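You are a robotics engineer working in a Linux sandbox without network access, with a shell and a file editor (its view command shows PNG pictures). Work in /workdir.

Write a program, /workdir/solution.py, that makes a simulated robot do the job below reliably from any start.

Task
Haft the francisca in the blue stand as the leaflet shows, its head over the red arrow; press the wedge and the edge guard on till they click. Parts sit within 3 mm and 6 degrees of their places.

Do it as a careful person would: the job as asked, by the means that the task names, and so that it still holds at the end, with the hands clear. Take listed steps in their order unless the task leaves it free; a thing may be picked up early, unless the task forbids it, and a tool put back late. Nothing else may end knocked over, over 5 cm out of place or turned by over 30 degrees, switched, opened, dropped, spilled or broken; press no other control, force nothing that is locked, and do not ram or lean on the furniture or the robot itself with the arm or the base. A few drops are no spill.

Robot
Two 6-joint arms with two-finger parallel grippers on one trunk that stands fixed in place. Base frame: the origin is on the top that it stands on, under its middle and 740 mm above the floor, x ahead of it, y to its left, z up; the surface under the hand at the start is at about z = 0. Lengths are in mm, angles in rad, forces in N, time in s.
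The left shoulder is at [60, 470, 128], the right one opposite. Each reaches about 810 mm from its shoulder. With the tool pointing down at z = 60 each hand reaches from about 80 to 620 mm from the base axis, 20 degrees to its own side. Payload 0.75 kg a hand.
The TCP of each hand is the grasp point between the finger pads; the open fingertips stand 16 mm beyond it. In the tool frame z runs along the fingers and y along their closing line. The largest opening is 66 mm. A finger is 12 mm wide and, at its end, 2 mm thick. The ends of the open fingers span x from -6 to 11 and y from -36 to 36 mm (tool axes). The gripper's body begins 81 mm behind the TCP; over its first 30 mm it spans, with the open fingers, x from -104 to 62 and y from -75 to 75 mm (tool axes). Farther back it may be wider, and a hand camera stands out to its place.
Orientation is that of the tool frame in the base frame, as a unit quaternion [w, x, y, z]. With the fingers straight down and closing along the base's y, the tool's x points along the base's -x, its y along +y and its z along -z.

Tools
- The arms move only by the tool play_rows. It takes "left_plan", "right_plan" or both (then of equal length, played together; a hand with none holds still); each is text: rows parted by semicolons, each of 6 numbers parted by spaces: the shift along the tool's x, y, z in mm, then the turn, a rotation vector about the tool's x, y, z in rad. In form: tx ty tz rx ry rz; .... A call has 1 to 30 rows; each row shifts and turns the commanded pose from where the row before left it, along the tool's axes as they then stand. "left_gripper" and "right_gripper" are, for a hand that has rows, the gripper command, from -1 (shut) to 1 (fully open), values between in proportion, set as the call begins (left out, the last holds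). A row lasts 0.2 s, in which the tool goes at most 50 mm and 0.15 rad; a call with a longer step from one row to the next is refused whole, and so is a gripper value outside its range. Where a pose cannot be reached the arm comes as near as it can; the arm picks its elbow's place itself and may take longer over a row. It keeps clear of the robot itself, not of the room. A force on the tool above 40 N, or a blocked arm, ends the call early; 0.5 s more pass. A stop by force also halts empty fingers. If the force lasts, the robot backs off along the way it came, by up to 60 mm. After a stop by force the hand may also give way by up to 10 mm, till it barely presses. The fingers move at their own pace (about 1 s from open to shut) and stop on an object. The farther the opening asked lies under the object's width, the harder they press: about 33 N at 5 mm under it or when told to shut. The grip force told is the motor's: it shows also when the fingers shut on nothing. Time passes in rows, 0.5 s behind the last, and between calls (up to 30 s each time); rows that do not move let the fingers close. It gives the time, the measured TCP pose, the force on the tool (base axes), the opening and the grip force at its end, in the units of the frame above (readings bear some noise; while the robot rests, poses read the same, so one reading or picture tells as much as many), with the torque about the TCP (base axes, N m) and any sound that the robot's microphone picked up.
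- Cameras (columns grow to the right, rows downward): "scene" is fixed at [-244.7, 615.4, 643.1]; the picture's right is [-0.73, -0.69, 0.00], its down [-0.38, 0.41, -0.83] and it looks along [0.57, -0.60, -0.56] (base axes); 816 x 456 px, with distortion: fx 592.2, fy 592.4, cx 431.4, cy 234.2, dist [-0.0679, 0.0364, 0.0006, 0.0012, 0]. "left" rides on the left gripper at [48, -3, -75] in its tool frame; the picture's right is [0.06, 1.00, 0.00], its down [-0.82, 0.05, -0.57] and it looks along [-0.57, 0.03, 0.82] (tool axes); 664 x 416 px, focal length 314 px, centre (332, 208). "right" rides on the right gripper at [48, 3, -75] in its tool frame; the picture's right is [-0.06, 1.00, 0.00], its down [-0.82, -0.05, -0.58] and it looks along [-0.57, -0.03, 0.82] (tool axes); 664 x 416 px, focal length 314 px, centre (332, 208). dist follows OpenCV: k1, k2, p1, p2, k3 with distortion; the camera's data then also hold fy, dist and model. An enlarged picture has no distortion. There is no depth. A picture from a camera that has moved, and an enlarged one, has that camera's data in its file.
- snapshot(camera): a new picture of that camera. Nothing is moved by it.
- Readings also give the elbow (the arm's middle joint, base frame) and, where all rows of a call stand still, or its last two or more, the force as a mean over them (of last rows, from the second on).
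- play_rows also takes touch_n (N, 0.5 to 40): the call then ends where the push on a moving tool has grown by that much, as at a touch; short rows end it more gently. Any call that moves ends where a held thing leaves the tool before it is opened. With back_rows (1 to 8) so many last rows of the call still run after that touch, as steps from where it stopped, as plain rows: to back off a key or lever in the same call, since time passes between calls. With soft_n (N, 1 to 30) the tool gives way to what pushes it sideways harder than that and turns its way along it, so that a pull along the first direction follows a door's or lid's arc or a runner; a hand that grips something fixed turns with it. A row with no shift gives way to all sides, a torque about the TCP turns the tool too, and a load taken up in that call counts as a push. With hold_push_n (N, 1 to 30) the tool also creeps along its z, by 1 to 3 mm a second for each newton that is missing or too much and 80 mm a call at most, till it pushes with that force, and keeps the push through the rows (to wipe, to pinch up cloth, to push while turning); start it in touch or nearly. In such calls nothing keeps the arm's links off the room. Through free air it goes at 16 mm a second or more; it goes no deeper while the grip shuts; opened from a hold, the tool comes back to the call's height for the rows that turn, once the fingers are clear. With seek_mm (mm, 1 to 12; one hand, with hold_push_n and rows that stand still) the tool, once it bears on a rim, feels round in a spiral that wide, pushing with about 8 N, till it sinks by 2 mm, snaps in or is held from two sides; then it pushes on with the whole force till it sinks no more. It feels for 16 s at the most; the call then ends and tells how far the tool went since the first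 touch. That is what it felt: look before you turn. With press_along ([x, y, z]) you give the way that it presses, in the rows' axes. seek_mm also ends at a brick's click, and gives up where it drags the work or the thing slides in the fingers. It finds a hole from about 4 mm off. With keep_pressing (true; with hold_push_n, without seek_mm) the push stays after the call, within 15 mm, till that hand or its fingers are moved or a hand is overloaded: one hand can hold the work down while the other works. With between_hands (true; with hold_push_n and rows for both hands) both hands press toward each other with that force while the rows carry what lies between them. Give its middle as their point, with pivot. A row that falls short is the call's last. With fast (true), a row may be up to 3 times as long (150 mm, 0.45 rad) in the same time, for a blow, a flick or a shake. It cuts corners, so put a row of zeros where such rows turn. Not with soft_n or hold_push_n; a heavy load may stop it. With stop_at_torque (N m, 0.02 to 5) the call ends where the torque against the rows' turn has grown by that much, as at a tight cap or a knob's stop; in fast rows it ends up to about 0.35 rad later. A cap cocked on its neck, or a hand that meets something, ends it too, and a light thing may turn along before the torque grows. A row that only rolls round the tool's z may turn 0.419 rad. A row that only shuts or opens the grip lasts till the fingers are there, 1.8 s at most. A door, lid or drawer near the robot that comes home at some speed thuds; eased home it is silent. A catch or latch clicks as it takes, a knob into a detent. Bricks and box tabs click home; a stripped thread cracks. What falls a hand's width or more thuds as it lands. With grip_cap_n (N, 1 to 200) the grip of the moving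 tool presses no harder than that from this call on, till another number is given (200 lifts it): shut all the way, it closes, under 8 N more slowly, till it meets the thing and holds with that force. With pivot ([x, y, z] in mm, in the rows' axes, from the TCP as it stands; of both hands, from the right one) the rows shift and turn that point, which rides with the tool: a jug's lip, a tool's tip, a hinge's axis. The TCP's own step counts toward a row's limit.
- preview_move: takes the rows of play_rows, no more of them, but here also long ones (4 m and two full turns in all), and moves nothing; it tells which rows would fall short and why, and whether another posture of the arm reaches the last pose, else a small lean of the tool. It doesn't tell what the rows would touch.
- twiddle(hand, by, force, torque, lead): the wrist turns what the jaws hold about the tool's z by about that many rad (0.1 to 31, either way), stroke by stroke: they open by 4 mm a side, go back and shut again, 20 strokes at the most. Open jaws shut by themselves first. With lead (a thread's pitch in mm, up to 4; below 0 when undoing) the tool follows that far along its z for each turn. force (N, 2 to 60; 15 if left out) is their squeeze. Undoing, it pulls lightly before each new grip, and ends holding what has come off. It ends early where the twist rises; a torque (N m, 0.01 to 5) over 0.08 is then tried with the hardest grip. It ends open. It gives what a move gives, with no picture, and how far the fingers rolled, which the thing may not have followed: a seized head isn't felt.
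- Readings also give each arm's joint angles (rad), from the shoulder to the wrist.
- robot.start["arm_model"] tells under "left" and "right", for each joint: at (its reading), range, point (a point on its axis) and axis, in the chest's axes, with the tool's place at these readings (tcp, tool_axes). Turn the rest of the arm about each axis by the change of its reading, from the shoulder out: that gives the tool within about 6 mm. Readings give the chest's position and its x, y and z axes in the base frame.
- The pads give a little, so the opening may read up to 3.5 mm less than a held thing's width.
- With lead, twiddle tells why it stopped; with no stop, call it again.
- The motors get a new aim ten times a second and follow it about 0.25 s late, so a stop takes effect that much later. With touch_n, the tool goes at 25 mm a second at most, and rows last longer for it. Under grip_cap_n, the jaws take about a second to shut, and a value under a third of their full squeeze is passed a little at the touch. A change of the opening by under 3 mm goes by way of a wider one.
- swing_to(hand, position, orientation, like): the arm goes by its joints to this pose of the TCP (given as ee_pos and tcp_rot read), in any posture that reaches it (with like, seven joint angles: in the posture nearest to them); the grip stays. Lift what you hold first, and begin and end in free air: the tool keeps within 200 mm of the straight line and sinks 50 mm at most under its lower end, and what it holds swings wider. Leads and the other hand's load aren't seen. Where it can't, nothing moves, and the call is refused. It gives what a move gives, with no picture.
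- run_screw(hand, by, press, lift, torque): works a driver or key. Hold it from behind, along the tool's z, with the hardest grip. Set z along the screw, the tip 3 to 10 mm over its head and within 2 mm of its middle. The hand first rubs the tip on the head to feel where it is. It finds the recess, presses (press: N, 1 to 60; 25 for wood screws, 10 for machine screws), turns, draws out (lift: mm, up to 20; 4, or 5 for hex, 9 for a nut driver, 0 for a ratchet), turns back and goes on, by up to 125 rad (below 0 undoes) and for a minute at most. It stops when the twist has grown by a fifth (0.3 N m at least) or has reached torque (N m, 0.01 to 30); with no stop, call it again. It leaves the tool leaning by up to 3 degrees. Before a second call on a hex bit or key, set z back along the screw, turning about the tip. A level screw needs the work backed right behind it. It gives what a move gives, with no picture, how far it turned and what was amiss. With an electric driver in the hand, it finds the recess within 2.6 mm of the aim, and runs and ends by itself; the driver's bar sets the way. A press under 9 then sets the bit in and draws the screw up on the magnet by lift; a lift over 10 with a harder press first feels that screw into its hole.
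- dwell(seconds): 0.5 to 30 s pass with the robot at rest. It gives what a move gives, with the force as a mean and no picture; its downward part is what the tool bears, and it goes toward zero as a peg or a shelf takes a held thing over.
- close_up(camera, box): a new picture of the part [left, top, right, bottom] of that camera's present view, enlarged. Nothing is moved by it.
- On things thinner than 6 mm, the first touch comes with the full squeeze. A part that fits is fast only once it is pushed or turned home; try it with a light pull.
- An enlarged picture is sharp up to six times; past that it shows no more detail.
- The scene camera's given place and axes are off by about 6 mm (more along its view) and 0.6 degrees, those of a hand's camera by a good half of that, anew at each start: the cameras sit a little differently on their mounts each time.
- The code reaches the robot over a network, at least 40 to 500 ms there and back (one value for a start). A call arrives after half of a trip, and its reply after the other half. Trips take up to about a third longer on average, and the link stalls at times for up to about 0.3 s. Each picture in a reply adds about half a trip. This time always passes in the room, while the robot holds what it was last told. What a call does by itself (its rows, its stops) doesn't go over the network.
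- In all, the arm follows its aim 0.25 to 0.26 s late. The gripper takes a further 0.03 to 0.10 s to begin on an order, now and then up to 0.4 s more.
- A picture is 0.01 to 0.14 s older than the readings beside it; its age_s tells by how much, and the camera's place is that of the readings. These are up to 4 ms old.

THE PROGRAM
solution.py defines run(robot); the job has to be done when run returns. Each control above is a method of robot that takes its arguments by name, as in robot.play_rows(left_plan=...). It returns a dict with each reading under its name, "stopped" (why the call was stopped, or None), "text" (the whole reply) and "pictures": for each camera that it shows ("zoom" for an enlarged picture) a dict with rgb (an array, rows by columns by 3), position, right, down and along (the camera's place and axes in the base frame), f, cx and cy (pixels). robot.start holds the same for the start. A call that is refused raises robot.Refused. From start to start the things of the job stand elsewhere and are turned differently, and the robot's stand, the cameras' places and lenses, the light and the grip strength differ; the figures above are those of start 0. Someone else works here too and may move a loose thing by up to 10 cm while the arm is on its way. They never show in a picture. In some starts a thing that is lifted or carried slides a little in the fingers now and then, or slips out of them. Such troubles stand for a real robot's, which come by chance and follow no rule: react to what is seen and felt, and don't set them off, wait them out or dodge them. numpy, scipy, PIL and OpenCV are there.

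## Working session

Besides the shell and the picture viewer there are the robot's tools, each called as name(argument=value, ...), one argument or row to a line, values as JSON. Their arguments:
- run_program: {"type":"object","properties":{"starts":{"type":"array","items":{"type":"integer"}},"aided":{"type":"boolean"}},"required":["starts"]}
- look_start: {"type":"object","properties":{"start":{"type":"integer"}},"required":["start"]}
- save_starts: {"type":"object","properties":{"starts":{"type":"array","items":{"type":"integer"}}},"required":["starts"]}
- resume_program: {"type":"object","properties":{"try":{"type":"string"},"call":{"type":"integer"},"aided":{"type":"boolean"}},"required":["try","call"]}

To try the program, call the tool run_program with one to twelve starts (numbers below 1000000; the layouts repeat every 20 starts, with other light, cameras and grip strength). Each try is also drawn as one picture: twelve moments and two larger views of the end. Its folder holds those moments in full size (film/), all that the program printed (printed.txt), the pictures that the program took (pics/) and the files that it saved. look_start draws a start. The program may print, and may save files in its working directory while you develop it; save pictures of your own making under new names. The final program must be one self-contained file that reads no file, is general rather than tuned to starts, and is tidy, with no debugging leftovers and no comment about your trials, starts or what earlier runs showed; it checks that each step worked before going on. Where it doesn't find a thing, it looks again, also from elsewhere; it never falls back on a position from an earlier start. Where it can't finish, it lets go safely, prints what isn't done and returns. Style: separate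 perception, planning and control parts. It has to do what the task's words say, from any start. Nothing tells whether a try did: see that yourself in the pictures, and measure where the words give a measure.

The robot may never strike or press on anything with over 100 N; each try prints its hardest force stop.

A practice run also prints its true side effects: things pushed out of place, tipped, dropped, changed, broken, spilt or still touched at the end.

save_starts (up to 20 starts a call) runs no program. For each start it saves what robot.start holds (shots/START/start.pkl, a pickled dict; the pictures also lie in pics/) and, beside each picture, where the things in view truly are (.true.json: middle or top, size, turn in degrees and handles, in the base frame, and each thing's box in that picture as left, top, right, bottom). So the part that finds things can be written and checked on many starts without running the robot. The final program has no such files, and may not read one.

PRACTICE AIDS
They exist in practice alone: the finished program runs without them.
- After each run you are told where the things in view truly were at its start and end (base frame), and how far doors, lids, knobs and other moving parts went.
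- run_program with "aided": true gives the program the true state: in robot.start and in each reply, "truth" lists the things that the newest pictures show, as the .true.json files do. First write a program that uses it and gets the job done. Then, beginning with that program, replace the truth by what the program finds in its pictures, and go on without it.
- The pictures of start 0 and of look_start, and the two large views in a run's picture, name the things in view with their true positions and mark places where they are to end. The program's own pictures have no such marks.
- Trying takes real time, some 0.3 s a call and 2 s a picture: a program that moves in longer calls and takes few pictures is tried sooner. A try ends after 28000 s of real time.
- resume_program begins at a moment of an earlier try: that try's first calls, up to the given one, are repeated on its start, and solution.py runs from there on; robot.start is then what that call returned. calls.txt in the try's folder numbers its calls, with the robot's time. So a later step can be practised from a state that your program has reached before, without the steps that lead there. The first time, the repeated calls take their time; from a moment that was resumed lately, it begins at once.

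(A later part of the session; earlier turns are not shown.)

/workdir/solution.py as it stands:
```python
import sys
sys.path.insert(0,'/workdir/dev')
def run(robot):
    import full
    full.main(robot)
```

View /workdir/pics/a.png

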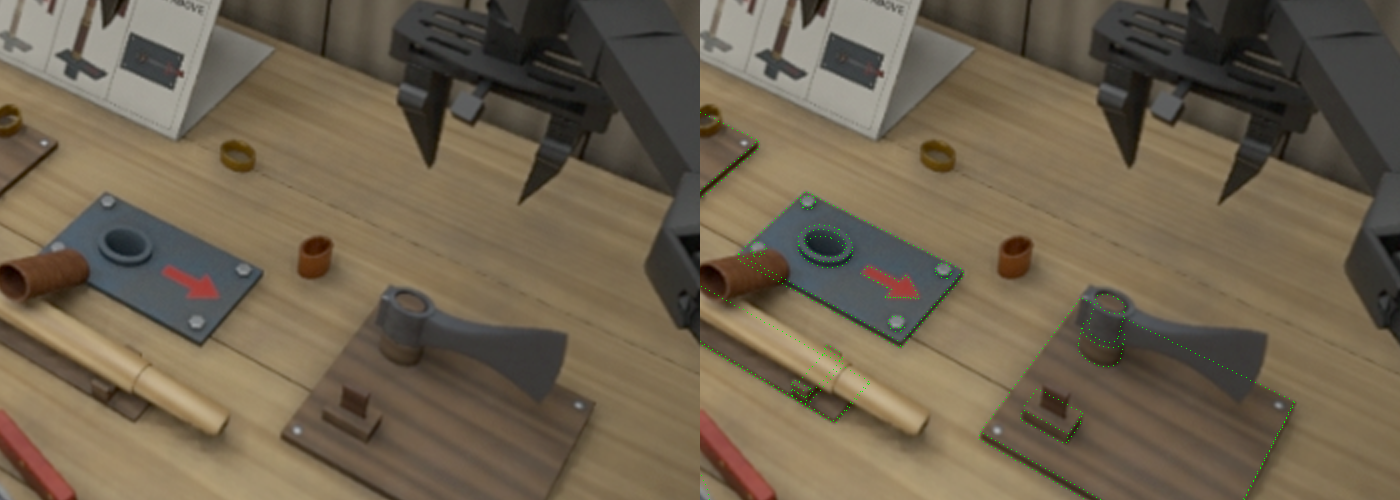

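```bash
cd /workdir/dev; wc -l src/*.py; cat mk.sh; cat t67.py; cat sm.sh
```

```text
   171 src/a_geom.py
    73 src/b_mesh.py
   174 src/c_models.py
   311 src/d_fit.py
   133 src/d_paint.py
   243 src/e_world.py
    88 src/f_eyes.py
   292 src/f_find.py
   150 src/g_plan.py
   307 src/h_grasp.py
    67 src/i_search.py
   148 src/k_control.py
   103 src/l_survey.py
   351 src/m_handle.py
    82 src/n_job.py
  2693 total
#!/bin/bash
cat > /workdir/solution.py <<EOT
import sys
sys.path.insert(0,'/workdir/dev')
def run(robot):
    import $1
    $1.main(robot)
EOT
from dv import *
ims=[]
for s in map(int,sys.argv[1:]):
    st=pickle.load(open(f'../shots/{s}/start.pkl','rb')); w=World(st,st['pictures']); e=Eyes(None,w)
    v=e.view('scene',st['pictures']['scene']).freeze(w.scene); b=without(v,w.trunk); a=overlay(b,[Body(TRUNK_FOOT)],up=2); ok=find_stand(w,[v]); print(G(w.scene.prior,w.scene.t),P(w.stand.t),P(w.scene.prior))
    ims.append(np.hstack([a[300:800,700:1400],overlay(b,[Body(TRUNK_FOOT)]+w.fixtures,up=2)[300:800,700:1400]]))
save('/workdir/pics/a',np.vstack(ims))
#!/bin/bash
# short summary of runs
for d in /workdir/runs/$1*; do echo "== $d"; grep -E "CARRY|TROUBLE|LOOSE|inspect|press|Traceback|Error|False short" $d/dev.txt | sed -e 's/ grasp .*call/ call/' -e 's/ t None//' | cut -c1-${2:-130}; done
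```

```bash
cd /workdir/dev; cat src/a_geom.py src/b_mesh.py src/c_models.py
```

```text
"""Hafts the francisca: haft, ring, grip, ring, collar, head, then wedge and edge guard.

Parts of this file: geometry and kinematics, models of the things, perception, planning,
control, and the job itself. Lengths are in mm, poses are 4x4 matrices in the base frame.
"""
import collections
import contextlib
import copy
import functools
import itertools
import operator
import re

import cv2
import numpy as np
from scipy.spatial.transform import Rotation

# ======================================================================================
# Geometry and kinematics
# ======================================================================================

X, Y, Z = np.eye(3)
DEG = np.pi / 180
first = operator.itemgetter(0)


def unit(v):
    v = np.asarray(v, float)
    return v / max(np.linalg.norm(v), 1e-12)


def cross(a, b):
    a, b = np.asarray(a, float), np.asarray(b, float)
    return np.stack([a[..., 1] * b[..., 2] - a[..., 2] * b[..., 1],
                     a[..., 2] * b[..., 0] - a[..., 0] * b[..., 2],
                     a[..., 0] * b[..., 1] - a[..., 1] * b[..., 0]], -1)


def exp_rot(w):
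    return cv2.Rodrigues(np.array(w, float))[0]


def log_rot(rot):
    return Rotation.from_matrix(rot).as_rotvec()


def axis_rot(k, a):
    i, j = (k + 1) % 3, (k + 2) % 3
    rot = np.zeros(np.shape(a) + (3, 3))
    rot[..., k, k] = 1
    rot[..., i, i] = rot[..., j, j] = np.cos(a)
    rot[..., j, i], rot[..., i, j] = np.sin(a), -np.sin(a)
    return rot


rot_x, rot_y, rot_z = (functools.partial(axis_rot, k) for k in range(3))


def angle_between(a, b):
    return float(np.arccos(np.clip(unit(a) @ unit(b), -1, 1)))


def turn_onto(a, b):
    """The smallest rotation that takes direction a to direction b."""
    return exp_rot(unit(cross(a, b)) * angle_between(a, b))


def pose(p=(0, 0, 0), rot=np.eye(3)):
    t = np.zeros(np.broadcast_shapes(np.shape(p)[:-1], np.shape(rot)[:-2]) + (4, 4))
    t[..., :3, :3], t[..., :3, 3], t[..., 3, 3] = rot, p, 1
    return t


def inv(t):
    return np.linalg.inv(t)


def apply(t, points):
    points = np.asarray(points, float)
    if t.ndim == 2:
        return points @ t[:3, :3].T + t[:3, 3]
    return points @ np.swapaxes(t[..., :3, :3], -1, -2) + t[..., None, :3, 3]


def shifted(t, d):
    return pose(t[..., :3, 3] + d, t[..., :3, :3])


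def turned(t, w, about):
    """The pose t turned by the rotation vector w about a point."""
    rot = exp_rot(w)
    return pose(about + rot @ (t[:3, 3] - about), rot @ t[:3, :3])


def step(t, d):
    """The pose t moved by a shift and a rotation vector in its own axes."""
    return t @ pose(d[:3], exp_rot(d[3:]))


def gap(a, b):
    """The step that leads from pose a to pose b."""
    d = inv(a) @ b
    return np.r_[d[:3, 3], log_rot(d[:3, :3])]


def distance(a, b):
    d = gap(a, b)
    return np.linalg.norm(d[:3]), np.linalg.norm(d[3:])


def spread(x0, x1, y0, y1, z, nx, ny):
    """A level grid of points."""
    return np.array([(x, y, z) for x in np.linspace(x0, x1, nx) for y in np.linspace(y0, y1, ny)], float)


def tool_rot(heading, pitch, roll=0.0):
    """Tool axes for fingers that point along a heading, pitched below the level."""
    return rot_z(heading) @ rot_y(np.pi / 2 + pitch) @ rot_z(roll)


HANDS = ("left", "right")
OTHER = {"left": "right", "right": "left"}
SIDE = {"left": -1.0, "right": 1.0}
SHOULDER = {"left": np.array([60.0, 470.0, 128.0]), "right": np.array([60.0, -470.0, 128.0])}
UPPER_ARM, FOREARM, HAND_LENGTH = np.array([60.0, 0.0, 300.0]), 300.0, 199.7
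JOINT_LOW = np.array([-1.0, -1.0, 0.55, -2.75, 0.28, -2.85])
JOINT_HIGH = np.array([2.2, 1.15, 2.9, 2.75, 2.08, 2.85])


def arm_frames(hand, q):
    """Frames of the upper arm, the forearm and the tool for six joint angles."""
    s, q = SIDE[hand], np.moveaxis(q, -1, 0)
    upper = rot_z(s * q[0]) @ rot_y(q[1])
    elbow = SHOULDER[hand] + upper @ UPPER_ARM
    fore = upper @ rot_y(q[2])
    tool = fore @ rot_z(s * q[3]) @ rot_y(q[4]) @ rot_z(s * q[5])
    tcp = elbow + fore[..., 2] * FOREARM + tool[..., 2] * HAND_LENGTH
    return pose(SHOULDER[hand], upper), pose(elbow, fore), pose(tcp, tool)


def forward(hand, q):
    return arm_frames(hand, q)[2]


def jacobian(hand, q):
    """Shift and turn of the tool, in the base's axes, for each joint's turn."""
    s = SIDE[hand]
    upper, fore, tool = arm_frames(hand, q)
    wrist = fore[:3, 3] + fore[:3, 2] * FOREARM
    axes = np.array([s * Z, upper[:3, 1], upper[:3, 1], s * fore[:3, 2],
                     (fore[:3, :3] @ rot_z(s * q[3]))[:, 1], s * tool[:3, 2]])
    points = np.array([upper[:3, 3], upper[:3, 3], fore[:3, 3], wrist, wrist, wrist])
    return np.vstack([cross(axes, tool[:3, 3] - points).T, axes.T])


def inverse(hand, t):
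    """Joint angles for tool poses, with the wrist bent its usual way; stretched where out of reach."""
    s = SIDE[hand]
    w = t[..., :3, 3] - t[..., :3, 2] * HAND_LENGTH - SHOULDER[hand]
    heading, out = np.arctan2(w[..., 1], w[..., 0]), np.hypot(w[..., 0], w[..., 1])
    a, lean = np.linalg.norm(UPPER_ARM), np.arctan2(UPPER_ARM[0], UPPER_ARM[2])
    bend = np.arccos(np.clip(((w * w).sum(-1) - a * a - FOREARM ** 2) / (2 * a * FOREARM), -1, 1))
    lift = np.arctan2(out, w[..., 2]) - np.arctan2(FOREARM * np.sin(bend), a + FOREARM * np.cos(bend)) - lean
    m = np.swapaxes(rot_z(heading) @ rot_y(lift + bend + lean), -1, -2) @ t[..., :3, :3]
    return np.stack([s * heading, lift, bend + lean, s * np.arctan2(m[..., 1, 2], m[..., 0, 2]),
                     np.arccos(np.clip(m[..., 2, 2], -1, 1)), s * np.arctan2(m[..., 2, 1], -m[..., 2, 0])], -1)


def joint_room(q):
    """How far the joints are from the ends of their useful ranges (rad; below 0 outside)."""
    return np.minimum(q - JOINT_LOW, JOINT_HIGH - q).min(-1)


# ======================================================================================
# Models of the things
# ======================================================================================

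class Mesh:
    """Closed shells of triangles, good to within slack, with the edges that can show and specks spread over them."""

    def __init__(self, *shells, slack=0.15):
        points, faces, paints, self.slack = [], [], [], slack
        for v, f, paint in shells:
            faces.append(f + sum(len(p) for p in points))
            points.append(v)
            paints.append(np.full(len(f), paint))
        self.v, self.f, self.paint = np.vstack(points), np.vstack(faces), np.concatenate(paints)
        a, b, c = (self.v[self.f[:, i]] for i in range(3))
        normal = cross(b - a, c - a)
        self.normal = normal / np.maximum(np.linalg.norm(normal, axis=1, keepdims=True), 1e-12)
        self.offset = (self.normal * a).sum(1)
        ends = np.sort(self.f[:, [0, 1, 1, 2, 2, 0]].reshape(-1, 2), axis=1)
        order = np.lexsort((ends[:, 1], ends[:, 0]))
        edges, sides = ends[order[::2]], (order // 3).reshape(-1, 2)
        fold = (self.normal[sides[:, 0]] * self.normal[sides[:, 1]]).sum(1)
        bent = fold < 0.99995
        self.edges, self.sides, self.sharp = edges[bent], sides[bent], fold[bent] < 0.83
        self.outward = self.normal[self.sides].sum(1) / np.maximum(1 + fold[bent, None], 0.5)
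        self.low, self.high = self.v.min(0), self.v.max(0)
        self.middle = (self.low + self.high) / 2
        self.radius = np.linalg.norm(self.v - self.middle, axis=1).max()
        random, areas = np.random.default_rng(0), np.linalg.norm(normal, axis=1)
        self.speck_faces = random.choice(len(areas), 900, p=areas / areas.sum())
        self.specks = (random.dirichlet(np.ones(3), 900)[..., None] * self.v[self.f[self.speck_faces]]).sum(1)


def loft(loops, paint, closed=False, place=None):
    """A shell through equally long loops of points: capped at both ends, or closed on itself."""
    n, m = len(loops[0]), len(loops)
    v = np.vstack(loops).astype(float)
    i, j = np.arange(n), (np.arange(n) + 1) % n
    faces = []
    for k in range(m if closed else m - 1):
        a, b = k * n, (k + 1) % m * n
        faces += [np.c_[a + i, a + j, b + j], np.c_[a + i, b + j, b + i]]
    if not closed:
        k, top = np.arange(1, n - 1), (m - 1) * n
        faces += [np.c_[0 * k, k + 1, k], np.c_[0 * k + top, top + k, top + k + 1]]
    f = np.vstack(faces)
    if (cross(v[f[:, 0]], v[f[:, 1]]) * v[f[:, 2]]).sum() < 0:
        f = f[:, ::-1]
    return (v if place is None else apply(place, v)), f, paint


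def oval(a, b, z, n=32):
    t = np.arange(n) * 2 * np.pi / n
    return np.c_[a * np.cos(t), b * np.sin(t), np.full(n, float(z))]


def prism(outline, z0, z1, paint, place=None):
    outline = np.array(outline, float)
    return loft([np.c_[outline, np.full(len(outline), float(z))] for z in (z0, z1)], paint, place=place)


def box(x0, x1, y0, y1, z0, z1, paint, place=None):
    return prism([(x0, y0), (x1, y0), (x1, y1), (x0, y1)], z0, z1, paint, place)


def turned_shell(profile, paint, closed=False, place=None, n=32):
    """A shell of oval sections, each given as its two half-axes and its height."""
    return loft([oval(a, b, z, n) for a, b, z in profile], paint, closed, place)


WOOD, WALNUT, BLUE, PAPER, STEEL, BLACK, BRASS, RUST, RED = range(9)


# The fixtures' frame has its origin on the table under the socket; the arrow points along -y.
# The parts' frames have z along the haft and x along the oval's long axis, toward the edge.

HAFT_SHOULDER, HAFT_TIP = 235.5, 312.0
ARROW_SHELL = prism([(0, -101.1), (17, -76.4), (5.9, -76.4), (5.9, -43), (-5.9, -43), (-5.9, -76.4), (-17, -76.4)],
                    8, 8.1, RED)
ARROW = Mesh(ARROW_SHELL)


def stand_mesh():
    bolts = [turned_shell([(7.2, 7.2, 8), (7.2, 7.2, 12.8)], STEEL, place=pose((x, y, 0)), n=6)
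             for x in (-37, 37) for y in (-102, 47)]
    socket = turned_shell([(21.3, 25.8, 8), (21.3, 25.8, 15.8), (15.7, 20.3, 15.8), (14.7, 19.2, 8.1)], BLUE, True)
    return Mesh(box(-50, 50, -115, 60, 0, 8, BLUE), socket, ARROW_SHELL, *bolts)


def cradle_mesh():
    blocks = [box(x0, x1, y - 7.5, y + 7.5, z0, z1, WALNUT) for y in (-80, 85)
              for x0, x1, z0, z1 in ((-144, -96, 4, 13), (-144, -139.6, 13, 20.5), (-100.4, -96, 13, 20.5))]
    return Mesh(box(-144, -96, -114.5, 92, 0, 4, WALNUT), *blocks)


def haft_mesh():
    profile = [(16, 11.4, 0), (18, 13.4, 3.2), (18, 13.4, 68), (15, 10.9, 68), (15, 10.9, 235.5),
               (12.5, 8.5, 235.5), (12.5, 8.5, 306.8), (10.3, 6.3, 312)]
    slot = [slab(-a, a, -b, b, z) for a, b, z in ((12.4, 1.0, 286), (11.9, 2.5, 306.8), (9.1, 2.9, 312))]
    return Mesh(turned_shell(profile, WOOD, n=40), loft(slot, WOOD))


def head_mesh():
    sections = []
    for x, low, high in ((17, 2.9, 34.5), (36, 11.4, 36.3), (55, 15.3, 43.5), (75, 14.3, 55.4),
                         (96, 6.8, 69.8), (116.5, -2.2, 80.2)):
        xs = np.array([116.5, 120.1, 121.4, 120.1, 116.5]) if x > 100 else np.full(5, x)
        zs, half = np.linspace(low, high, 5), 7.9 - 0.062 * (xs - 17)
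        sections.append(np.vstack([np.c_[xs, -half, zs], np.c_[xs, half, zs][::-1]]))
    eye = turned_shell([(19.7, 13.7, 0), (19.7, 13.7, 37.6), (14, 9.8, 37.6), (14, 9.8, 0)], STEEL, True)
    return Mesh(eye, box(-23, -17, -7.9, 7.9, 1.8, 36, STEEL), loft(sections, STEEL))


def tube_mesh(a, b, inner_a, inner_b, length, paint, slack=0.2):
    profile = [(a, b, -length / 2), (a, b, length / 2), (inner_a, inner_b, length / 2), (inner_a, inner_b, -length / 2)]
    return Mesh(turned_shell(profile, paint, True, n=36), slack=slack)


def slab(x0, x1, y0, y1, z):
    return np.array([(x0, y0, z), (x1, y0, z), (x1, y1, z), (x0, y1, z)], float)


def guard_mesh():
    channel = [(44.6, 4.1, 7), (44.6, 4.1, -13.4), (49.2, 7.35, -13.4), (49.2, 7.35, 7), (48, 7.35, 7.3)]
    spine = [(45.8 + 2.2 * np.cos(a), 5.15 + 2.2 * np.cos(a), 11.3 + 2.2 * np.sin(a)) for a in np.arange(5) * np.pi / 8]
    return Mesh(loft([slab(-a, a, -b, b, z) for a, b, z in channel + spine], RED))


def finger_mesh(side, sections):
    return Mesh(loft([slab(x0, x1, side * y0, side * y1, z) for x0, x1, y0, y1, z in sections], BLACK))


FIXTURES = {
    "stand": stand_mesh(),
    "left board": Mesh(box(-70, 80, 140, 340, 0, 10, WALNUT),
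                       turned_shell([(8, 11.5, 10), (8, 11.5, 24)], WALNUT, place=pose((45, 290.5, 0)), n=16)),
    "right board": Mesh(box(-90, 80, -405, -215, 0, 10, WALNUT), box(-62, -38, -275, -235, 10, 23.6, WALNUT),
                        turned_shell([(13.8, 18, 10), (13.8, 18, 34.3), (8.5, 12.5, 34.3), (8.5, 12.5, 70)], WALNUT,
                                     place=pose((35, -255, 0)), n=24)),
    "cradle": cradle_mesh(),
}
MESHES = {
    "haft": haft_mesh(),
    "ring": tube_mesh(18.7, 14.7, 16.2, 12.2, 14, BRASS),
    "grip": tube_mesh(18.85, 14.95, 16.3, 12.4, 90, RUST, 0.4),
    "collar": tube_mesh(16.7, 12.6, 13.6, 9.4, 28, RUST),
    "head": head_mesh(),
    "wedge": Mesh(loft([slab(-10, 10, -0.8, 0.8, 0), slab(-10, 10, -3.5, 3.5, 43)], WALNUT)),
    "guard": guard_mesh(),
}
FINGER_TIPS = [finger_mesh(s, [(-1, 8.8, 0, 1.3, 16), (-16, 19.3, 3.4, 21.7, -34)]) for s in (1, -1)]
FINGER_ROOTS = [finger_mesh(s, [(-16, 20, 2.5, 21, -30), (-22, 29, 2.5, 24, -41), (-26, 32, 2.5, 26, -49),
                                (-26, 30, 2.5, 26, -57), (-20, 23, 2.5, 26, -62), (-20, 23, 2.5, 26, -81)])
                for s in (1, -1)]


class Solid:
    """A box, with its four edges along z rounded, that stands for a thing in tests of clearance."""

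    def __init__(self, x0, x1, y0, y1, z0, z1, rounding=0.0, place=pose()):
        self.t = place @ pose(((x0 + x1) / 2, (y0 + y1) / 2, (z0 + z1) / 2))
        self.half, self.rounding = np.abs([x1 - x0, y1 - y0, z1 - z0]) / 2, rounding

    def moved(self, t):
        other = copy.copy(self)
        other.t = t @ self.t
        return other

    def distance(self, points):
        d = np.abs((points - self.t[:3, 3]) @ self.t[:3, :3]) - self.half
        flat = d[:, :2] + self.rounding
        side = np.hypot(*np.maximum(flat, 0).T) + np.minimum(flat.max(1), 0) - self.rounding
        return np.hypot(np.maximum(side, 0), np.maximum(d[:, 2], 0)) + np.minimum(np.maximum(side, d[:, 2]), 0)

    def surface(self, spacing):
        """Points spread over the solid's faces."""
        grid = np.array(list(itertools.product(*(np.linspace(-h, h, int(2 * h / spacing) + 2) for h in self.half))))
        grid = grid[np.isclose(np.abs(grid), self.half).any(1)]
        core = np.clip(grid[:, :2], self.rounding - self.half[:2], self.half[:2] - self.rounding)
        out = np.linalg.norm(grid[:, :2] - core, axis=1, keepdims=True)
        grid[:, :2] = core + (grid[:, :2] - core) * np.minimum(self.rounding / np.maximum(out, 1e-9), 1)
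        return apply(self.t, grid)

    def shell(self):
        a, b, h = self.half
        if self.rounding:
            return turned_shell([(a, b, -h), (a, b, h)], BLACK, place=self.t, n=12)
        return box(-a, a, -b, b, -h, h, BLACK, self.t)


def rod(a, b, z0, z1, place=pose()):
    return Solid(-a, a, -b, b, z0, z1, min(a, b), place)


SOLIDS = {
    "haft": [rod(18, 13.4, 0, 68), rod(15, 10.9, 68, 235.5), rod(12.5, 8.5, 235.5, 312)],
    "ring": [rod(18.7, 14.7, -7, 7)],
    "grip": [rod(18.5, 14.6, -45, 45)],
    "collar": [rod(16.5, 12.4, -14, 14)],
    "head": [Solid(-23, 19.7, -13.7, 13.7, 0, 37.6, 12), Solid(17, 56, -7, 7, 8, 42), Solid(55, 90, -5, 5, 11, 62),
             Solid(88, 121, -3, 3, -2, 80)],
    "wedge": [Solid(-10, 10, -3.2, 3.2, 0, 43)],
    "guard": [Solid(-49, 49, -7.4, 7.4, -13.7, 13.7)],
}
TUBES, CLICKING = ("ring", "grip", "collar"), ("wedge", "guard")
OVALS = ("haft", *TUBES)
HALF_TURNS = [pose(), pose(rot=rot_z(np.pi)), pose(rot=rot_x(np.pi)), pose(rot=rot_y(np.pi))]
SYMMETRIES = {"haft": HALF_TURNS[:2], "ring": HALF_TURNS, "grip": HALF_TURNS, "collar": HALF_TURNS,
              "head": HALF_TURNS[:1], "wedge": HALF_TURNS[:2], "guard": HALF_TURNS[:2]}
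FIXTURE_SOLIDS = [
    Solid(-50, 50, -115, 60, -20, 8), rod(21.3, 25.8, 0, 15.8),
    *(rod(7, 7, 0, 12.8, pose((x, y, 0))) for x in (-37, 37) for y in (-102, 47)),
    Solid(-70, 80, 140, 340, -20, 10), rod(8, 11.5, 0, 24, pose((45, 290.5, 0))),
    Solid(-90, 80, -405, -215, -20, 10), Solid(-62, -38, -275, -235, 0, 23.6),
    rod(13.8, 18, 0, 34.3, pose((35, -255, 0))), rod(8.5, 12.5, 0, 70, pose((35, -255, 0))),
    Solid(-144, -96, -114.5, 92, -20, 4), Solid(-144, -96, -87.5, -72.5, 0, 20.5), Solid(-144, -96, 77.5, 92.5, 0, 20.5),
]
PLACES = {"haft": pose((-120, 130, 25), rot_x(np.pi / 2) @ rot_z(0.21)),
          "head": pose((35, -255, 34.5), rot_z(-np.pi / 2)), "wedge": pose((-50, -255, 10), rot_z(-np.pi / 2))}

PANEL = pose((0, -96.4, 6.1), rot_x(-0.522))
LEAFLET = Mesh(box(-211, 211, 0, 1, 0, 293.5, PAPER, PANEL))
LEAFLET_SOLIDS = [Solid(-211, 211, 0, 40, -7, 294, place=PANEL), Solid(-211, 211, -60, 97, 0, 60),
                  Solid(-211, 211, 20, 97, 0, 200)]

TABLE = Solid(-900, 1500, -1500, 1500, -400, 0)
WALLS = [Solid(690, 1500, -1500, 1500, 0, 1500), Solid(-900, 1500, -1500, -622, 0, 1500),
         Solid(-900, 1500, 622, 1500, 0, 1500)]
TRUNK = [rod(50, 50, 0, 44), Solid(-36, 36, -36, 36, 44, 100, 15), rod(24, 24, 0, 700, pose((-3, 0, 103), rot_y(-19 * DEG)))]
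ARM_BASES = [solid.moved(pose(SHOULDER[hand] * [1, 1, 0])) for hand in HANDS
             for solid in (rod(107, 107, 0, 6), rod(72, 72, 0, 80), Solid(-205, 0, -60, 60, 0, 58))]
WIDE_KEEP_OUTS, TIGHT_KEEP_OUTS = ([rod(radius, radius, 0, 95, pose(SHOULDER[hand] * [1, 1, 0])) for hand in HANDS]
                                   for radius in (118, 103))

UPPER_ARM_SOLIDS = [Solid(-32, 32, -50, 50, -45, 70), Solid(-18, 18, -19, 19, 70, 250), Solid(-22, 75, -38, 38, 250, 322)]
FOREARM_SOLIDS = [Solid(-22, 22, -38, 38, -20, 70), Solid(-20, 20, -24, 24, 70, 230), Solid(-30, 30, -36, 36, 230, 320)]
GRIPPER_SOLIDS = [Solid(-28, 30, -75, 75, -108, -81), Solid(-32, 32, -32, 32, -200, -108),
                  Solid(-104, -55, -26, 26, -147, -100, 8), Solid(-55, -30, -15, 15, -150, -115),
                  Solid(30, 64, -13, 13, -93, -69)]
LINK_SOLIDS = (UPPER_ARM_SOLIDS, FOREARM_SOLIDS, GRIPPER_SOLIDS)
LINK_MESHES = [Mesh(*(solid.shell() for solid in solids)) for solids in LINK_SOLIDS]
TRUNK_MESH = Mesh(*(solid.shell() for solid in TRUNK + ARM_BASES))
TRUNK_FOOT = Mesh(turned_shell([(50, 50, 0), (50, 50, 43)], STEEL))
OPEN, SHUT = 66.0, 2.0
PAD = np.array([3.5, 0.0, 8.0])
```

```bash
cd /workdir/dev; cat src/d_fit.py src/d_paint.py
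```

```text
# ======================================================================================
# Perception: fitting the models to the edges in pictures
# ======================================================================================

class Node:
    """A pose in a chain of poses, with a Gaussian prior."""

    def __init__(self, t, mm=1.0, deg=1.0):
        self.t = t.copy()
        self.expect(t, mm, deg)

    def expect(self, t, mm, deg, pivot=None):
        """Sets the prior, with its spreads along and about the axes of the node before it, at a pivot."""
        axes = np.kron(np.eye(2), t[:3, :3])
        if pivot is not None:
            axes[:3, 3:] = cross(t[:3, :3].T, pivot - t[:3, 3]).T
        self.prior = t.copy()
        self.info = axes.T @ np.diag(1 / np.r_[np.ones(3) * mm, np.ones(3) * deg * DEG] ** 2) @ axes


def chain_pose(chain):
    t = np.eye(4)
    for node in chain:
        t = t @ node.t
    return t


class Body:
    """A mesh at the end of a chain of nodes."""

    def __init__(self, mesh, *chain):
        self.mesh, self.chain = mesh, list(chain)

    @property
    def t(self):
        return chain_pose(self.chain)


class View:
    """A picture without distortion, its camera's chain of nodes, and what blocks the sight."""

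    def __init__(self, picture, chain, blockers=()):
        rgb = picture["rgb"]
        self.f, self.centre = float(picture["f"]), np.array([picture["cx"], picture["cy"]], float) - 0.5
        if "dist" in picture:
            k = np.array([[self.f, 0, self.centre[0]], [0, picture["fy"], self.centre[1]], [0, 0, 1]])
            new = k.copy()
            new[1, 1] = self.f
            rgb = cv2.undistort(rgb, k, np.array(picture["dist"], float), None, new)
        self.rgb, self.size = rgb, np.array(rgb.shape[1::-1])
        self.smooth = cv2.GaussianBlur(rgb.astype(np.float32), (0, 0), 0.8)
        self.chain, self.blockers, self.table = list(chain), list(blockers), None

    @property
    def t(self):
        return chain_pose(self.chain)

    def paints(self):
        return paint_chances(self.smooth, self.table).astype(np.float16)

    def sample(self, layer, points):
        """A layer's values where these points show, 0 outside the picture."""
        pixels, depth = self.project(points)
        at = np.rint(np.clip(pixels, 0, self.size - 1)).astype(int)
        return layer[..., at[..., 1], at[..., 0]] * (self.inside(pixels) & (depth > 20))

    def freeze(self, node):
        """Keeps the view usable after the robot has moved on, with its camera at this node."""
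        self.chain, self.blockers = [node], [Body(body.mesh, Node(body.t)) for body in self.blockers]
        return self

    def pixels(self, local):
        return local[..., :2] / np.maximum(local[..., 2:], 1.0) * self.f + self.centre

    def project(self, points):
        local = apply(inv(self.t), points)
        return self.pixels(local), local[..., 2]

    def rays(self, pixels):
        local = (np.asarray(pixels, float) - self.centre) / self.f
        return np.concatenate([local, np.ones_like(local[..., :1])], -1) @ self.t[:3, :3].T

    def on_level(self, pixels, z):
        d, origin = self.rays(pixels), self.t[:3, 3]
        return origin + d * ((z - origin[2]) / np.minimum(d[..., 2], -1e-3))[..., None]

    def inside(self, pixels, border=0):
        return ((pixels >= border) & (pixels <= self.size - 1 - border)).all(-1)

    def may_show(self, body):
        pixel, depth = self.project(apply(body.t, body.mesh.middle))
        if depth < body.mesh.radius * 1.2:
            return depth > -body.mesh.radius
        return bool(self.inside(pixel, -1.5 * self.f * body.mesh.radius / (depth - body.mesh.radius)))

    def facing(self, body):
        """A body's points in the camera's axes, and which of its triangles face the camera."""
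        rel = inv(self.t) @ body.t
        return apply(rel, body.mesh.v), body.mesh.normal @ inv(rel)[:3, 3] > body.mesh.offset

    def triangles(self, bodies):
        found = [np.zeros((0, 3, 3))]
        for body in bodies:
            if self.may_show(body):
                local, front = self.facing(body)
                found.append(local[body.mesh.f[front]])
        return np.vstack(found)

    def shows(self, points, bodies=(), border=4):
        local = apply(inv(self.t), points)
        seen = (local[:, 2] > 20) & self.inside(self.pixels(local), border)
        seen[seen] = ~hidden(local[seen], self.triangles([*bodies, *self.blockers]))
        return seen


def hidden(points, triangles, slack=1.0):
    """Which points (camera axes) lie more than slack behind one of the triangles."""
    if not len(points) or not len(triangles):
        return np.zeros(len(points), bool)
    flat = points[:, :2] / points[:, 2:]
    depth = triangles[:, :, 2]
    corner = triangles[:, :, :2] / np.maximum(depth, 1.0)[:, :, None]
    near = (depth.max(1) > 0) & (depth.min(1) < points[:, 2].max())
    near &= (depth.min(1) < 1) | ((corner.max(1) > flat.min(0)) & (corner.min(1) < flat.max(0))).all(1)
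    a, b, c = (triangles[near, i] for i in range(3))
    sides = [cross(b, a), cross(c, b), cross(a, c)]
    rays = (points / np.linalg.norm(points, axis=1, keepdims=True)).astype(np.float32)
    within = rays @ sides[0].T.astype(np.float32) >= 0
    for side in sides[1:]:
        within &= rays @ side.T.astype(np.float32) >= 0
    i, k = np.nonzero(within)
    normal = sum(sides)[k]
    reach = (normal * a[k]).sum(1) / np.maximum((normal * rays[i]).sum(1), 1e-9)
    out = np.zeros(len(points), bool)
    out[i[reach < np.linalg.norm(points[i], axis=1) - slack]] = True
    return out


def edge_points(view, body, triangles, count):
    """Points on a body's visible edges (camera axes), their normals in the picture, their edges, their spacing."""
    mesh = body.mesh
    local, front = view.facing(body)
    fronts = front[mesh.sides].sum(1)
    edges = np.nonzero(((fronts == 1) | (fronts == 2) & mesh.sharp) & (local[mesh.edges, 2] > 10).all(1))[0]
    a, b = local[mesh.edges[edges, 0]], local[mesh.edges[edges, 1]]
    pa, pb = view.pixels(a), view.pixels(b)
    keep = ((np.maximum(pa, pb) > 0) & (np.minimum(pa, pb) < view.size)).all(1)
    edges, a, b, along = edges[keep], a[keep], b[keep], (pb - pa)[keep]
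    length = np.linalg.norm(along, axis=1) + 1e-9
    total = np.minimum(length, view.size[0]).sum()
    if total < 10:
        return np.zeros((0, 3)), np.zeros((0, 2)), edges[:0], 1.0
    spacing = max(total / count, 2.5)
    ends = np.cumsum(length)
    at = np.arange(spacing / 2, ends[-1], spacing)
    k = np.searchsorted(ends, at)
    share = ((ends[k] - at) / length[k])[:, None]
    points = a[k] * share + b[k] * (1 - share)
    normals = along[k][:, ::-1] * [1, -1] / length[k, None]
    seen = view.inside(view.pixels(points), 3)
    seen[seen] = ~hidden(points[seen], triangles)
    return points[seen], normals[seen], edges[k[seen]], spacing


def edge_peaks(view, pixels, normals, reach, keep=4):
    """Offsets along the normals, and strengths (0 to 1), of the picture's edges near these pixels."""
    stride = max(1.0, reach / 30)
    offsets = np.arange(-np.ceil(reach / stride) - 2, np.ceil(reach / stride) + 3) * stride
    line = pixels[:, None] + normals[:, None] * offsets[None, :, None]
    profile = 0
    for side in (-2.0, 0.0, 2.0):
        at = (line + normals[:, None, ::-1] * [side, -side]).astype(np.float32)
        profile = profile + cv2.remap(view.smooth, at, None, cv2.INTER_LINEAR, borderMode=cv2.BORDER_REPLICATE) / 3
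    slope = np.linalg.norm(profile[:, 2:] - profile[:, :-2], axis=2) / 2
    slope *= 80 / (30 + profile[:, 1:-1].mean(2))
    before, mid, after = slope[:, :-2], slope[:, 1:-1], slope[:, 2:]
    power = np.where((mid >= before) & (mid > after), mid ** 2 / (mid ** 2 + 9.0), 0)
    fine = offsets[2:-2] + stride * np.clip((after - before) / (2 * (2 * mid - before - after) + 1e-6), -0.5, 0.5)
    best = np.argsort(-power, axis=1)[:, :keep]
    return np.take_along_axis(fine, best, 1), np.take_along_axis(power, best, 1)


class Match:
    """The edges of one body in one view, with how they move with the free nodes and as the body swells."""

    def __init__(self, view, body, triangles, free, reach_mm, count):
        self.view, self.body = view, body
        self.points, self.normals, edges, spacing = edge_points(view, body, triangles, count)
        self.count = len(self.points)
        if not self.count:
            return
        p, n = self.points, self.normals
        self.scale = view.f / np.median(p[:, 2])
        self.lengths = spacing * p[:, 2] / view.f
        self.reach = float(np.clip(reach_mm * self.scale, 3, 90))
        self.offsets, self.power = edge_peaks(view, view.pixels(p), n, self.reach)
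        self.noise = 0.5 + 0.06 * self.scale
        self.weight = min(1.0, spacing / 25) / (0.35 ** 2 + (0.12 * self.scale) ** 2)
        camera = view.t
        pull = np.c_[n, -(n * p[:, :2]).sum(1) / p[:, 2]] * (view.f / p[:, 2:]) @ camera[:3, :3].T
        world = apply(camera, p)
        self.swell, self.swelling = 0.0, (pull @ body.t[:3, :3] * body.mesh.outward[edges]).sum(1) * body.mesh.slack
        self.jac = np.zeros((self.count, 6 * len(free)))
        for sign, chain in ((1, body.chain), (-1, view.chain)):
            frame = np.eye(4)
            for node in chain:
                frame = frame @ node.t
                if node in free:
                    k, g = 6 * free.index(node), pull @ frame[:3, :3]
                    self.jac[:, k:k + 6] += sign * np.c_[g, cross(apply(inv(frame), world), g)]

    def equations(self, change, width):
        """The normal equations for the nodes' change, at a tolerance from 1 (wide) to 0 (tight)."""
        sigma = self.noise * (max(self.reach / 2, self.noise) / self.noise) ** width
        moved = self.jac @ change
        miss = (self.offsets - (moved + self.swell * self.swelling)[:, None]) / sigma
        like = self.power * np.exp(-0.5 * miss ** 2)
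        total = like.sum(1)
        self.support = like.max(1)
        want = (like * self.offsets).sum(1) / (total + 1e-9)
        weight = self.weight * total / (total + 0.25) * (self.noise / sigma) ** 0.7
        share = weight * self.swelling / (weight @ self.swelling ** 2 + 1)
        self.swell = share @ (want - moved)
        weighted = self.jac.T * weight - np.outer(self.jac.T @ (weight * self.swelling), share)
        return weighted @ self.jac, weighted @ want


class Fit:
    """Moves the free nodes so that the bodies' edges fall on the edges in the views."""

    def __init__(self, views, bodies, free, reaches=(6, 3, 1.2), others=(), count=260):
        self.free = free = list(free)
        for reach in reaches:
            self.matches = []
            for view in views:
                triangles = view.triangles(dict.fromkeys([*bodies, *others, *view.blockers]))
                found = [Match(view, b, triangles, free, reach, count) for b in bodies if view.may_show(b)]
                self.matches += [m for m in found if m.count]
            prior = np.zeros((6 * len(free),) * 2)
            for k, node in enumerate(free):
                prior[6 * k:6 * k + 6, 6 * k:6 * k + 6] = node.info
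            home = np.concatenate([gap(node.t, node.prior) for node in free] + [[]])
            change = np.zeros(len(home))
            for width in (1, 0.85, 0.7, 0.55, 0.4, 0.25, 0.1, 0, 0):
                self.info, pull = prior, prior @ home
                for m in self.matches:
                    info, want = m.equations(change, width)
                    self.info, pull = self.info + info, pull + want
                change = np.linalg.solve(self.info, pull)
            for k, node in enumerate(free):
                node.t = step(node.t, change[6 * k:6 * k + 6])

    def support(self, body=None, view=None):
        """The share of the expected edges that the pictures bear out."""
        parts = [m.support for m in self.matches if body in (None, m.body) and view in (None, m.view)]
        return float(np.concatenate(parts).mean()) if parts else 0.0

    def seen(self, body=None, view=None):
        return sum(m.count for m in self.matches if body in (None, m.body) and view in (None, m.view))

    def found(self, view, bodies, point, radius):
        """The length of these bodies' edges near a point that a view bears out."""
        return sum((m.support * m.lengths)[np.linalg.norm(apply(view.t, m.points) - point, axis=1) < radius].sum()
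                   for m in self.matches if m.view is view and m.body in bodies)

    def covariance(self, node):
        k = 6 * self.free.index(node)
        return np.linalg.inv(self.info)[k:k + 6, k:k + 6]


def edge_maps(view, shrink):
    """How strong the picture's edges are in each of eight directions, at a reduced size."""
    small = cv2.resize(view.smooth, None, fx=1 / shrink, fy=1 / shrink, interpolation=cv2.INTER_AREA)
    gx, gy = (cv2.Sobel(small, cv2.CV_32F, *d) / 8 for d in ((1, 0), (0, 1)))
    gain = (80 / (30 + small.mean(2))) ** 2
    xx, xy, yy = ((a * b).sum(2) * gain for a, b in ((gx, gx), (gx, gy), (gy, gy)))
    maps = []
    for a in np.arange(8) * np.pi / 8:
        across = np.cos(a) ** 2 * xx + np.sin(2 * a) * xy + np.sin(a) ** 2 * yy
        strength = np.maximum(across - 3 * (xx + yy - across), 0)
        strength = cv2.dilate((strength / (strength + 12)).astype(np.float32), np.ones((2, 2)))
        maps.append(cv2.GaussianBlur(strength, (0, 0), 0.8))
    return np.array(maps)


def best_shift(view, bodies, span, rolls=(0.0,), others=(), shrink=2.0):
    """The shift (pixels) and roll of the picture that lay the bodies' edges best on its edges."""
    triangles = view.triangles(dict.fromkeys([*bodies, *others, *view.blockers]))
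    found = [edge_points(view, b, triangles, 200) for b in bodies if view.may_show(b)]
    if sum(len(f[0]) for f in found) < 20:
        return np.zeros(2), 0.0, 0.0
    pixels = view.pixels(np.vstack([f[0] for f in found])) - view.centre
    normals = np.vstack([f[1] for f in found])
    n = int(np.ceil(span / shrink))
    maps = edge_maps(view, shrink)
    maps = np.pad(maps, ((0, 0), (2 * n, 2 * n), (2 * n, 2 * n)), constant_values=0.2)
    grid = np.arange(-n, n + 1)
    doubt = 0.04 * (grid[:, None] ** 2 + grid ** 2) / n ** 2
    best = (np.zeros(2), 0.0, -1.0)
    for roll in rolls:
        at = np.rint((pixels @ rot_z(roll)[:2, :2].T + view.centre + 0.5) / shrink - 0.5).astype(int) + n
        at = np.clip(at, 0, np.array(maps.shape[:0:-1]) - 2 * n - 1)
        bins = np.rint((np.arctan2(normals[:, 1], normals[:, 0]) + roll) * 8 / np.pi).astype(int) % 8
        score = sum(maps[k, v:v + 2 * n + 1, u:u + 2 * n + 1] for k, (u, v) in zip(bins, at)) / len(at) - doubt
        v, u = np.unravel_index(score.argmax(), score.shape)
        if score[v, u] > best[2]:
            best = (np.array([u - n, v - n]) * shrink, roll, float(score[v, u]))
    return best


# ======================================================================================
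# Perception: telling the materials by their colour
# ======================================================================================

# A colour is log(red / green), log(blue / green) and log(green), each less that of the table.
# A paint covers a stretch of the first two, with a width, and a range of the third.
SHADES = [(WOOD, (-0.02, 0.04), (0.08, -0.14), 0.03, (-1.0, 1.0)),
          (WALNUT, (0.01, 0.17), (0.09, 0.04), 0.03, (-1.6, -0.15)),
          (BLUE, (-0.45, 0.53), (-0.27, 0.42), 0.035, (-1.5, 0.1)),
          (PAPER, (-0.18, 0.30), (-0.16, 0.28), 0.025, (0.1, 1.2)),
          (STEEL, (-0.24, 0.44), (-0.14, 0.30), 0.03, (-1.0, 1.0)),
          (BLACK, (-0.20, 0.38), (0.02, -0.02), 0.05, (-4.0, -1.1)),
          (BLACK, (-0.75, 0.15), (-0.35, -0.1), 0.1, (-3.0, 0.0)),
          (BRASS, (0.08, -0.42), (0.30, -1.50), 0.08, (-1.8, 0.3)),
          (BRASS, (-0.20, -0.08), (0.06, -0.50), 0.05, (0.0, 1.2)),
          (RUST, (0.24, 0.06), (0.60, -0.80), 0.055, (-2.5, 0.4)),
          (RUST, (0.58, -0.35), (0.85, -0.65), 0.09, (-2.8, -1.0)),
          (RED, (0.58, 0.28), (1.15, 0.18), 0.08, (-2.0, 0.0)),
          (RED, (0.72, 0.05), (1.02, -0.08), 0.10, (-2.8, -0.8))]


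def colours(rgb):
    red, green, blue = np.moveaxis(np.log(rgb + np.float32(4)), -1, 0)
    return np.stack([red - green, blue - green, green], -1)


def paint_chances(rgb, table):
    """For each paint and pixel, the chance that the pixel shows that paint."""
    u, v, light = np.moveaxis(colours(rgb) - np.float32(table), -1, 0)
    noise = (1.2 / (rgb[..., 1] + 4)) ** 2
    like = np.zeros((RED + 1, *u.shape), np.float32)
    for paint, (u0, v0), (u1, v1), width, (low, high) in SHADES:
        du, dv = u1 - u0, v1 - v0
        along = np.clip(((u - u0) * du + (v - v0) * dv) / (du * du + dv * dv), 0, 1)
        miss = ((u - u0 - along * du) ** 2 + (v - v0 - along * dv) ** 2) / (width ** 2 + noise)
        miss += ((light - np.clip(light, low, high)) / 0.2) ** 2
        like[paint] = np.maximum(like[paint], (1 + miss / 6) ** -4)
    return like / (like.sum(0) + 0.002)


def evidence_weights(paint):
    """How much (-1 to 1) the sight of each paint speaks for this one."""
    weights = np.float32([-1] * BLACK + [0] + [-0.2] * 3)
    weights[paint] = 1
    weights[RUST] = {RED: 0.4, WALNUT: 0.8}.get(paint, weights[RUST])
    return weights


def paint_fill(view, part, others):
    """How well (-1 to 1) a part's paint covers what a view should show of it."""
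    mesh, t = part.mesh, part.t
    sights = apply(inv(t), view.t[:3, 3]) - mesh.specks
    weights = (sights * mesh.normal[mesh.speck_faces]).sum(1) / np.linalg.norm(sights, axis=1) ** 3
    points, weights = apply(t, mesh.specks[weights > 0]), weights[weights > 0]
    weights *= view.shows(points, dict.fromkeys([part, *others]))
    return evidence_weights(part.paint) @ view.sample(view.paints, points) @ weights / max(weights.sum(), 1e-9)


def likeness(fit, part, others):
    """How well (up to about 1.3) edges and colour together bear out a part that has been fitted to some views."""
    scores = [match.support.mean() + paint_fill(match.view, part, others) / 3
              for match in fit.matches if match.body is part and match.count > 15]
    return float(np.mean(scores)) if scores else 0.0


def silhouette(shape, triangles):
    """A mask of these triangles, given in pixels."""
    mask = np.zeros(shape, np.uint8)
    for corners in np.rint(np.clip(triangles, -4000, 4000) * 8).astype(np.int32):
        cv2.fillConvexPoly(mask, corners, 1, cv2.LINE_8, 3)
    return mask


def covered(view, bodies, grow):
    """The pixels of a view that these bodies take up, with a border of grow mm."""
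    mask = np.zeros(view.rgb.shape[:2], bool)
    for body in bodies:
        triangles = view.triangles([body])
        triangles = triangles[(triangles[:, :, 2] > 10).all(1)]
        if len(triangles):
            size = 2 * int(grow * view.f / np.median(triangles[:, :, 2])) + 3
            mask |= cv2.dilate(silhouette(mask.shape, view.pixels(triangles)), np.ones((size, size))) > 0
    return mask


class Patch:
    """What speaks for and against a paint round a point, seen square on from a view's camera."""

    SCALE = 1.25

    def __init__(self, view, point, radius, paint, explained, blockers):
        local = apply(inv(view.t), point)
        turn, self.size = turn_onto(Z, local), 2 * int(radius * self.SCALE)
        self.from_room, self.f = inv(view.t @ pose(rot=turn)), self.SCALE * np.linalg.norm(local)
        across = (np.arange(self.size) - self.size / 2) / self.f
        rays = np.dstack([*np.meshgrid(across, across), np.ones((self.size, self.size))]) @ turn.T
        at, free = view.pixels(rays * 100).astype(np.float32), ~covered(view, explained, 1.5)
        layers = np.tensordot(evidence_weights(paint), view.paints, 1), 1 - np.float32(view.paints[BLACK])
        evidence, self.open = (cv2.remap(layer * free, at, None, cv2.INTER_LINEAR) for layer in layers)
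        coarse = rays[2::4, 2::4]
        blocked = hidden(coarse.reshape(-1, 3) * np.linalg.norm(local), view.triangles([*blockers, *view.blockers]), 40)
        clear = cv2.resize(np.float32(~blocked.reshape(coarse.shape[:2])), evidence.shape)
        self.evidence, self.open = evidence * clear, self.open * clear

    def pixels(self, points):
        local = apply(self.from_room, points)
        return local[..., :2] / local[..., 2:] * self.f + self.size / 2

    def outline(self, mesh, t):
        """A mesh's silhouette and the patch's pixel at its corner."""
        front = mesh.normal @ inv(self.from_room @ t)[:3, 3] > mesh.offset
        pixels = self.pixels(apply(t, mesh.v))
        corner = np.floor(pixels.min(0))
        shape = np.ceil(pixels.max(0) - corner).astype(int)[::-1] + 1
        return silhouette(shape, (pixels - corner)[mesh.f[front]]).astype(np.float32), corner

    def sums(self, layer, mesh, t, shifts):
        """The sums of a layer (in square mm) over the silhouettes of a mesh at a pose with each shift."""
        mask, corner = self.outline(mesh, t)
        middle = apply(t, mesh.middle)
        at = np.rint(corner + self.pixels(middle + shifts) - self.pixels(middle)).astype(int)
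        low, size = at.min(0) - 1, np.ptp(at, axis=0) + mask.shape[::-1] + 2
        window = cv2.warpAffine(layer, np.c_[np.eye(2), -low].astype(float), tuple(size), flags=cv2.INTER_NEAREST)
        sums = cv2.dilate(cv2.matchTemplate(window, mask, cv2.TM_CCORR), np.ones((3, 3)))
        return sums[at[:, 1] - low[1], at[:, 0] - low[0]] / self.SCALE ** 2

    def agreement(self, mesh, t):
        """How well (-1 to 1) the paint fills a mesh's silhouette, and the share of that which is in sight."""
        whole, seen, paint = (self.sums(layer, mesh, t, np.zeros((1, 3)))[0]
                              for layer in (np.ones_like(self.open), self.open, self.evidence))
        return paint / max(seen, 1.0), seen / max(whole, 1.0)
```

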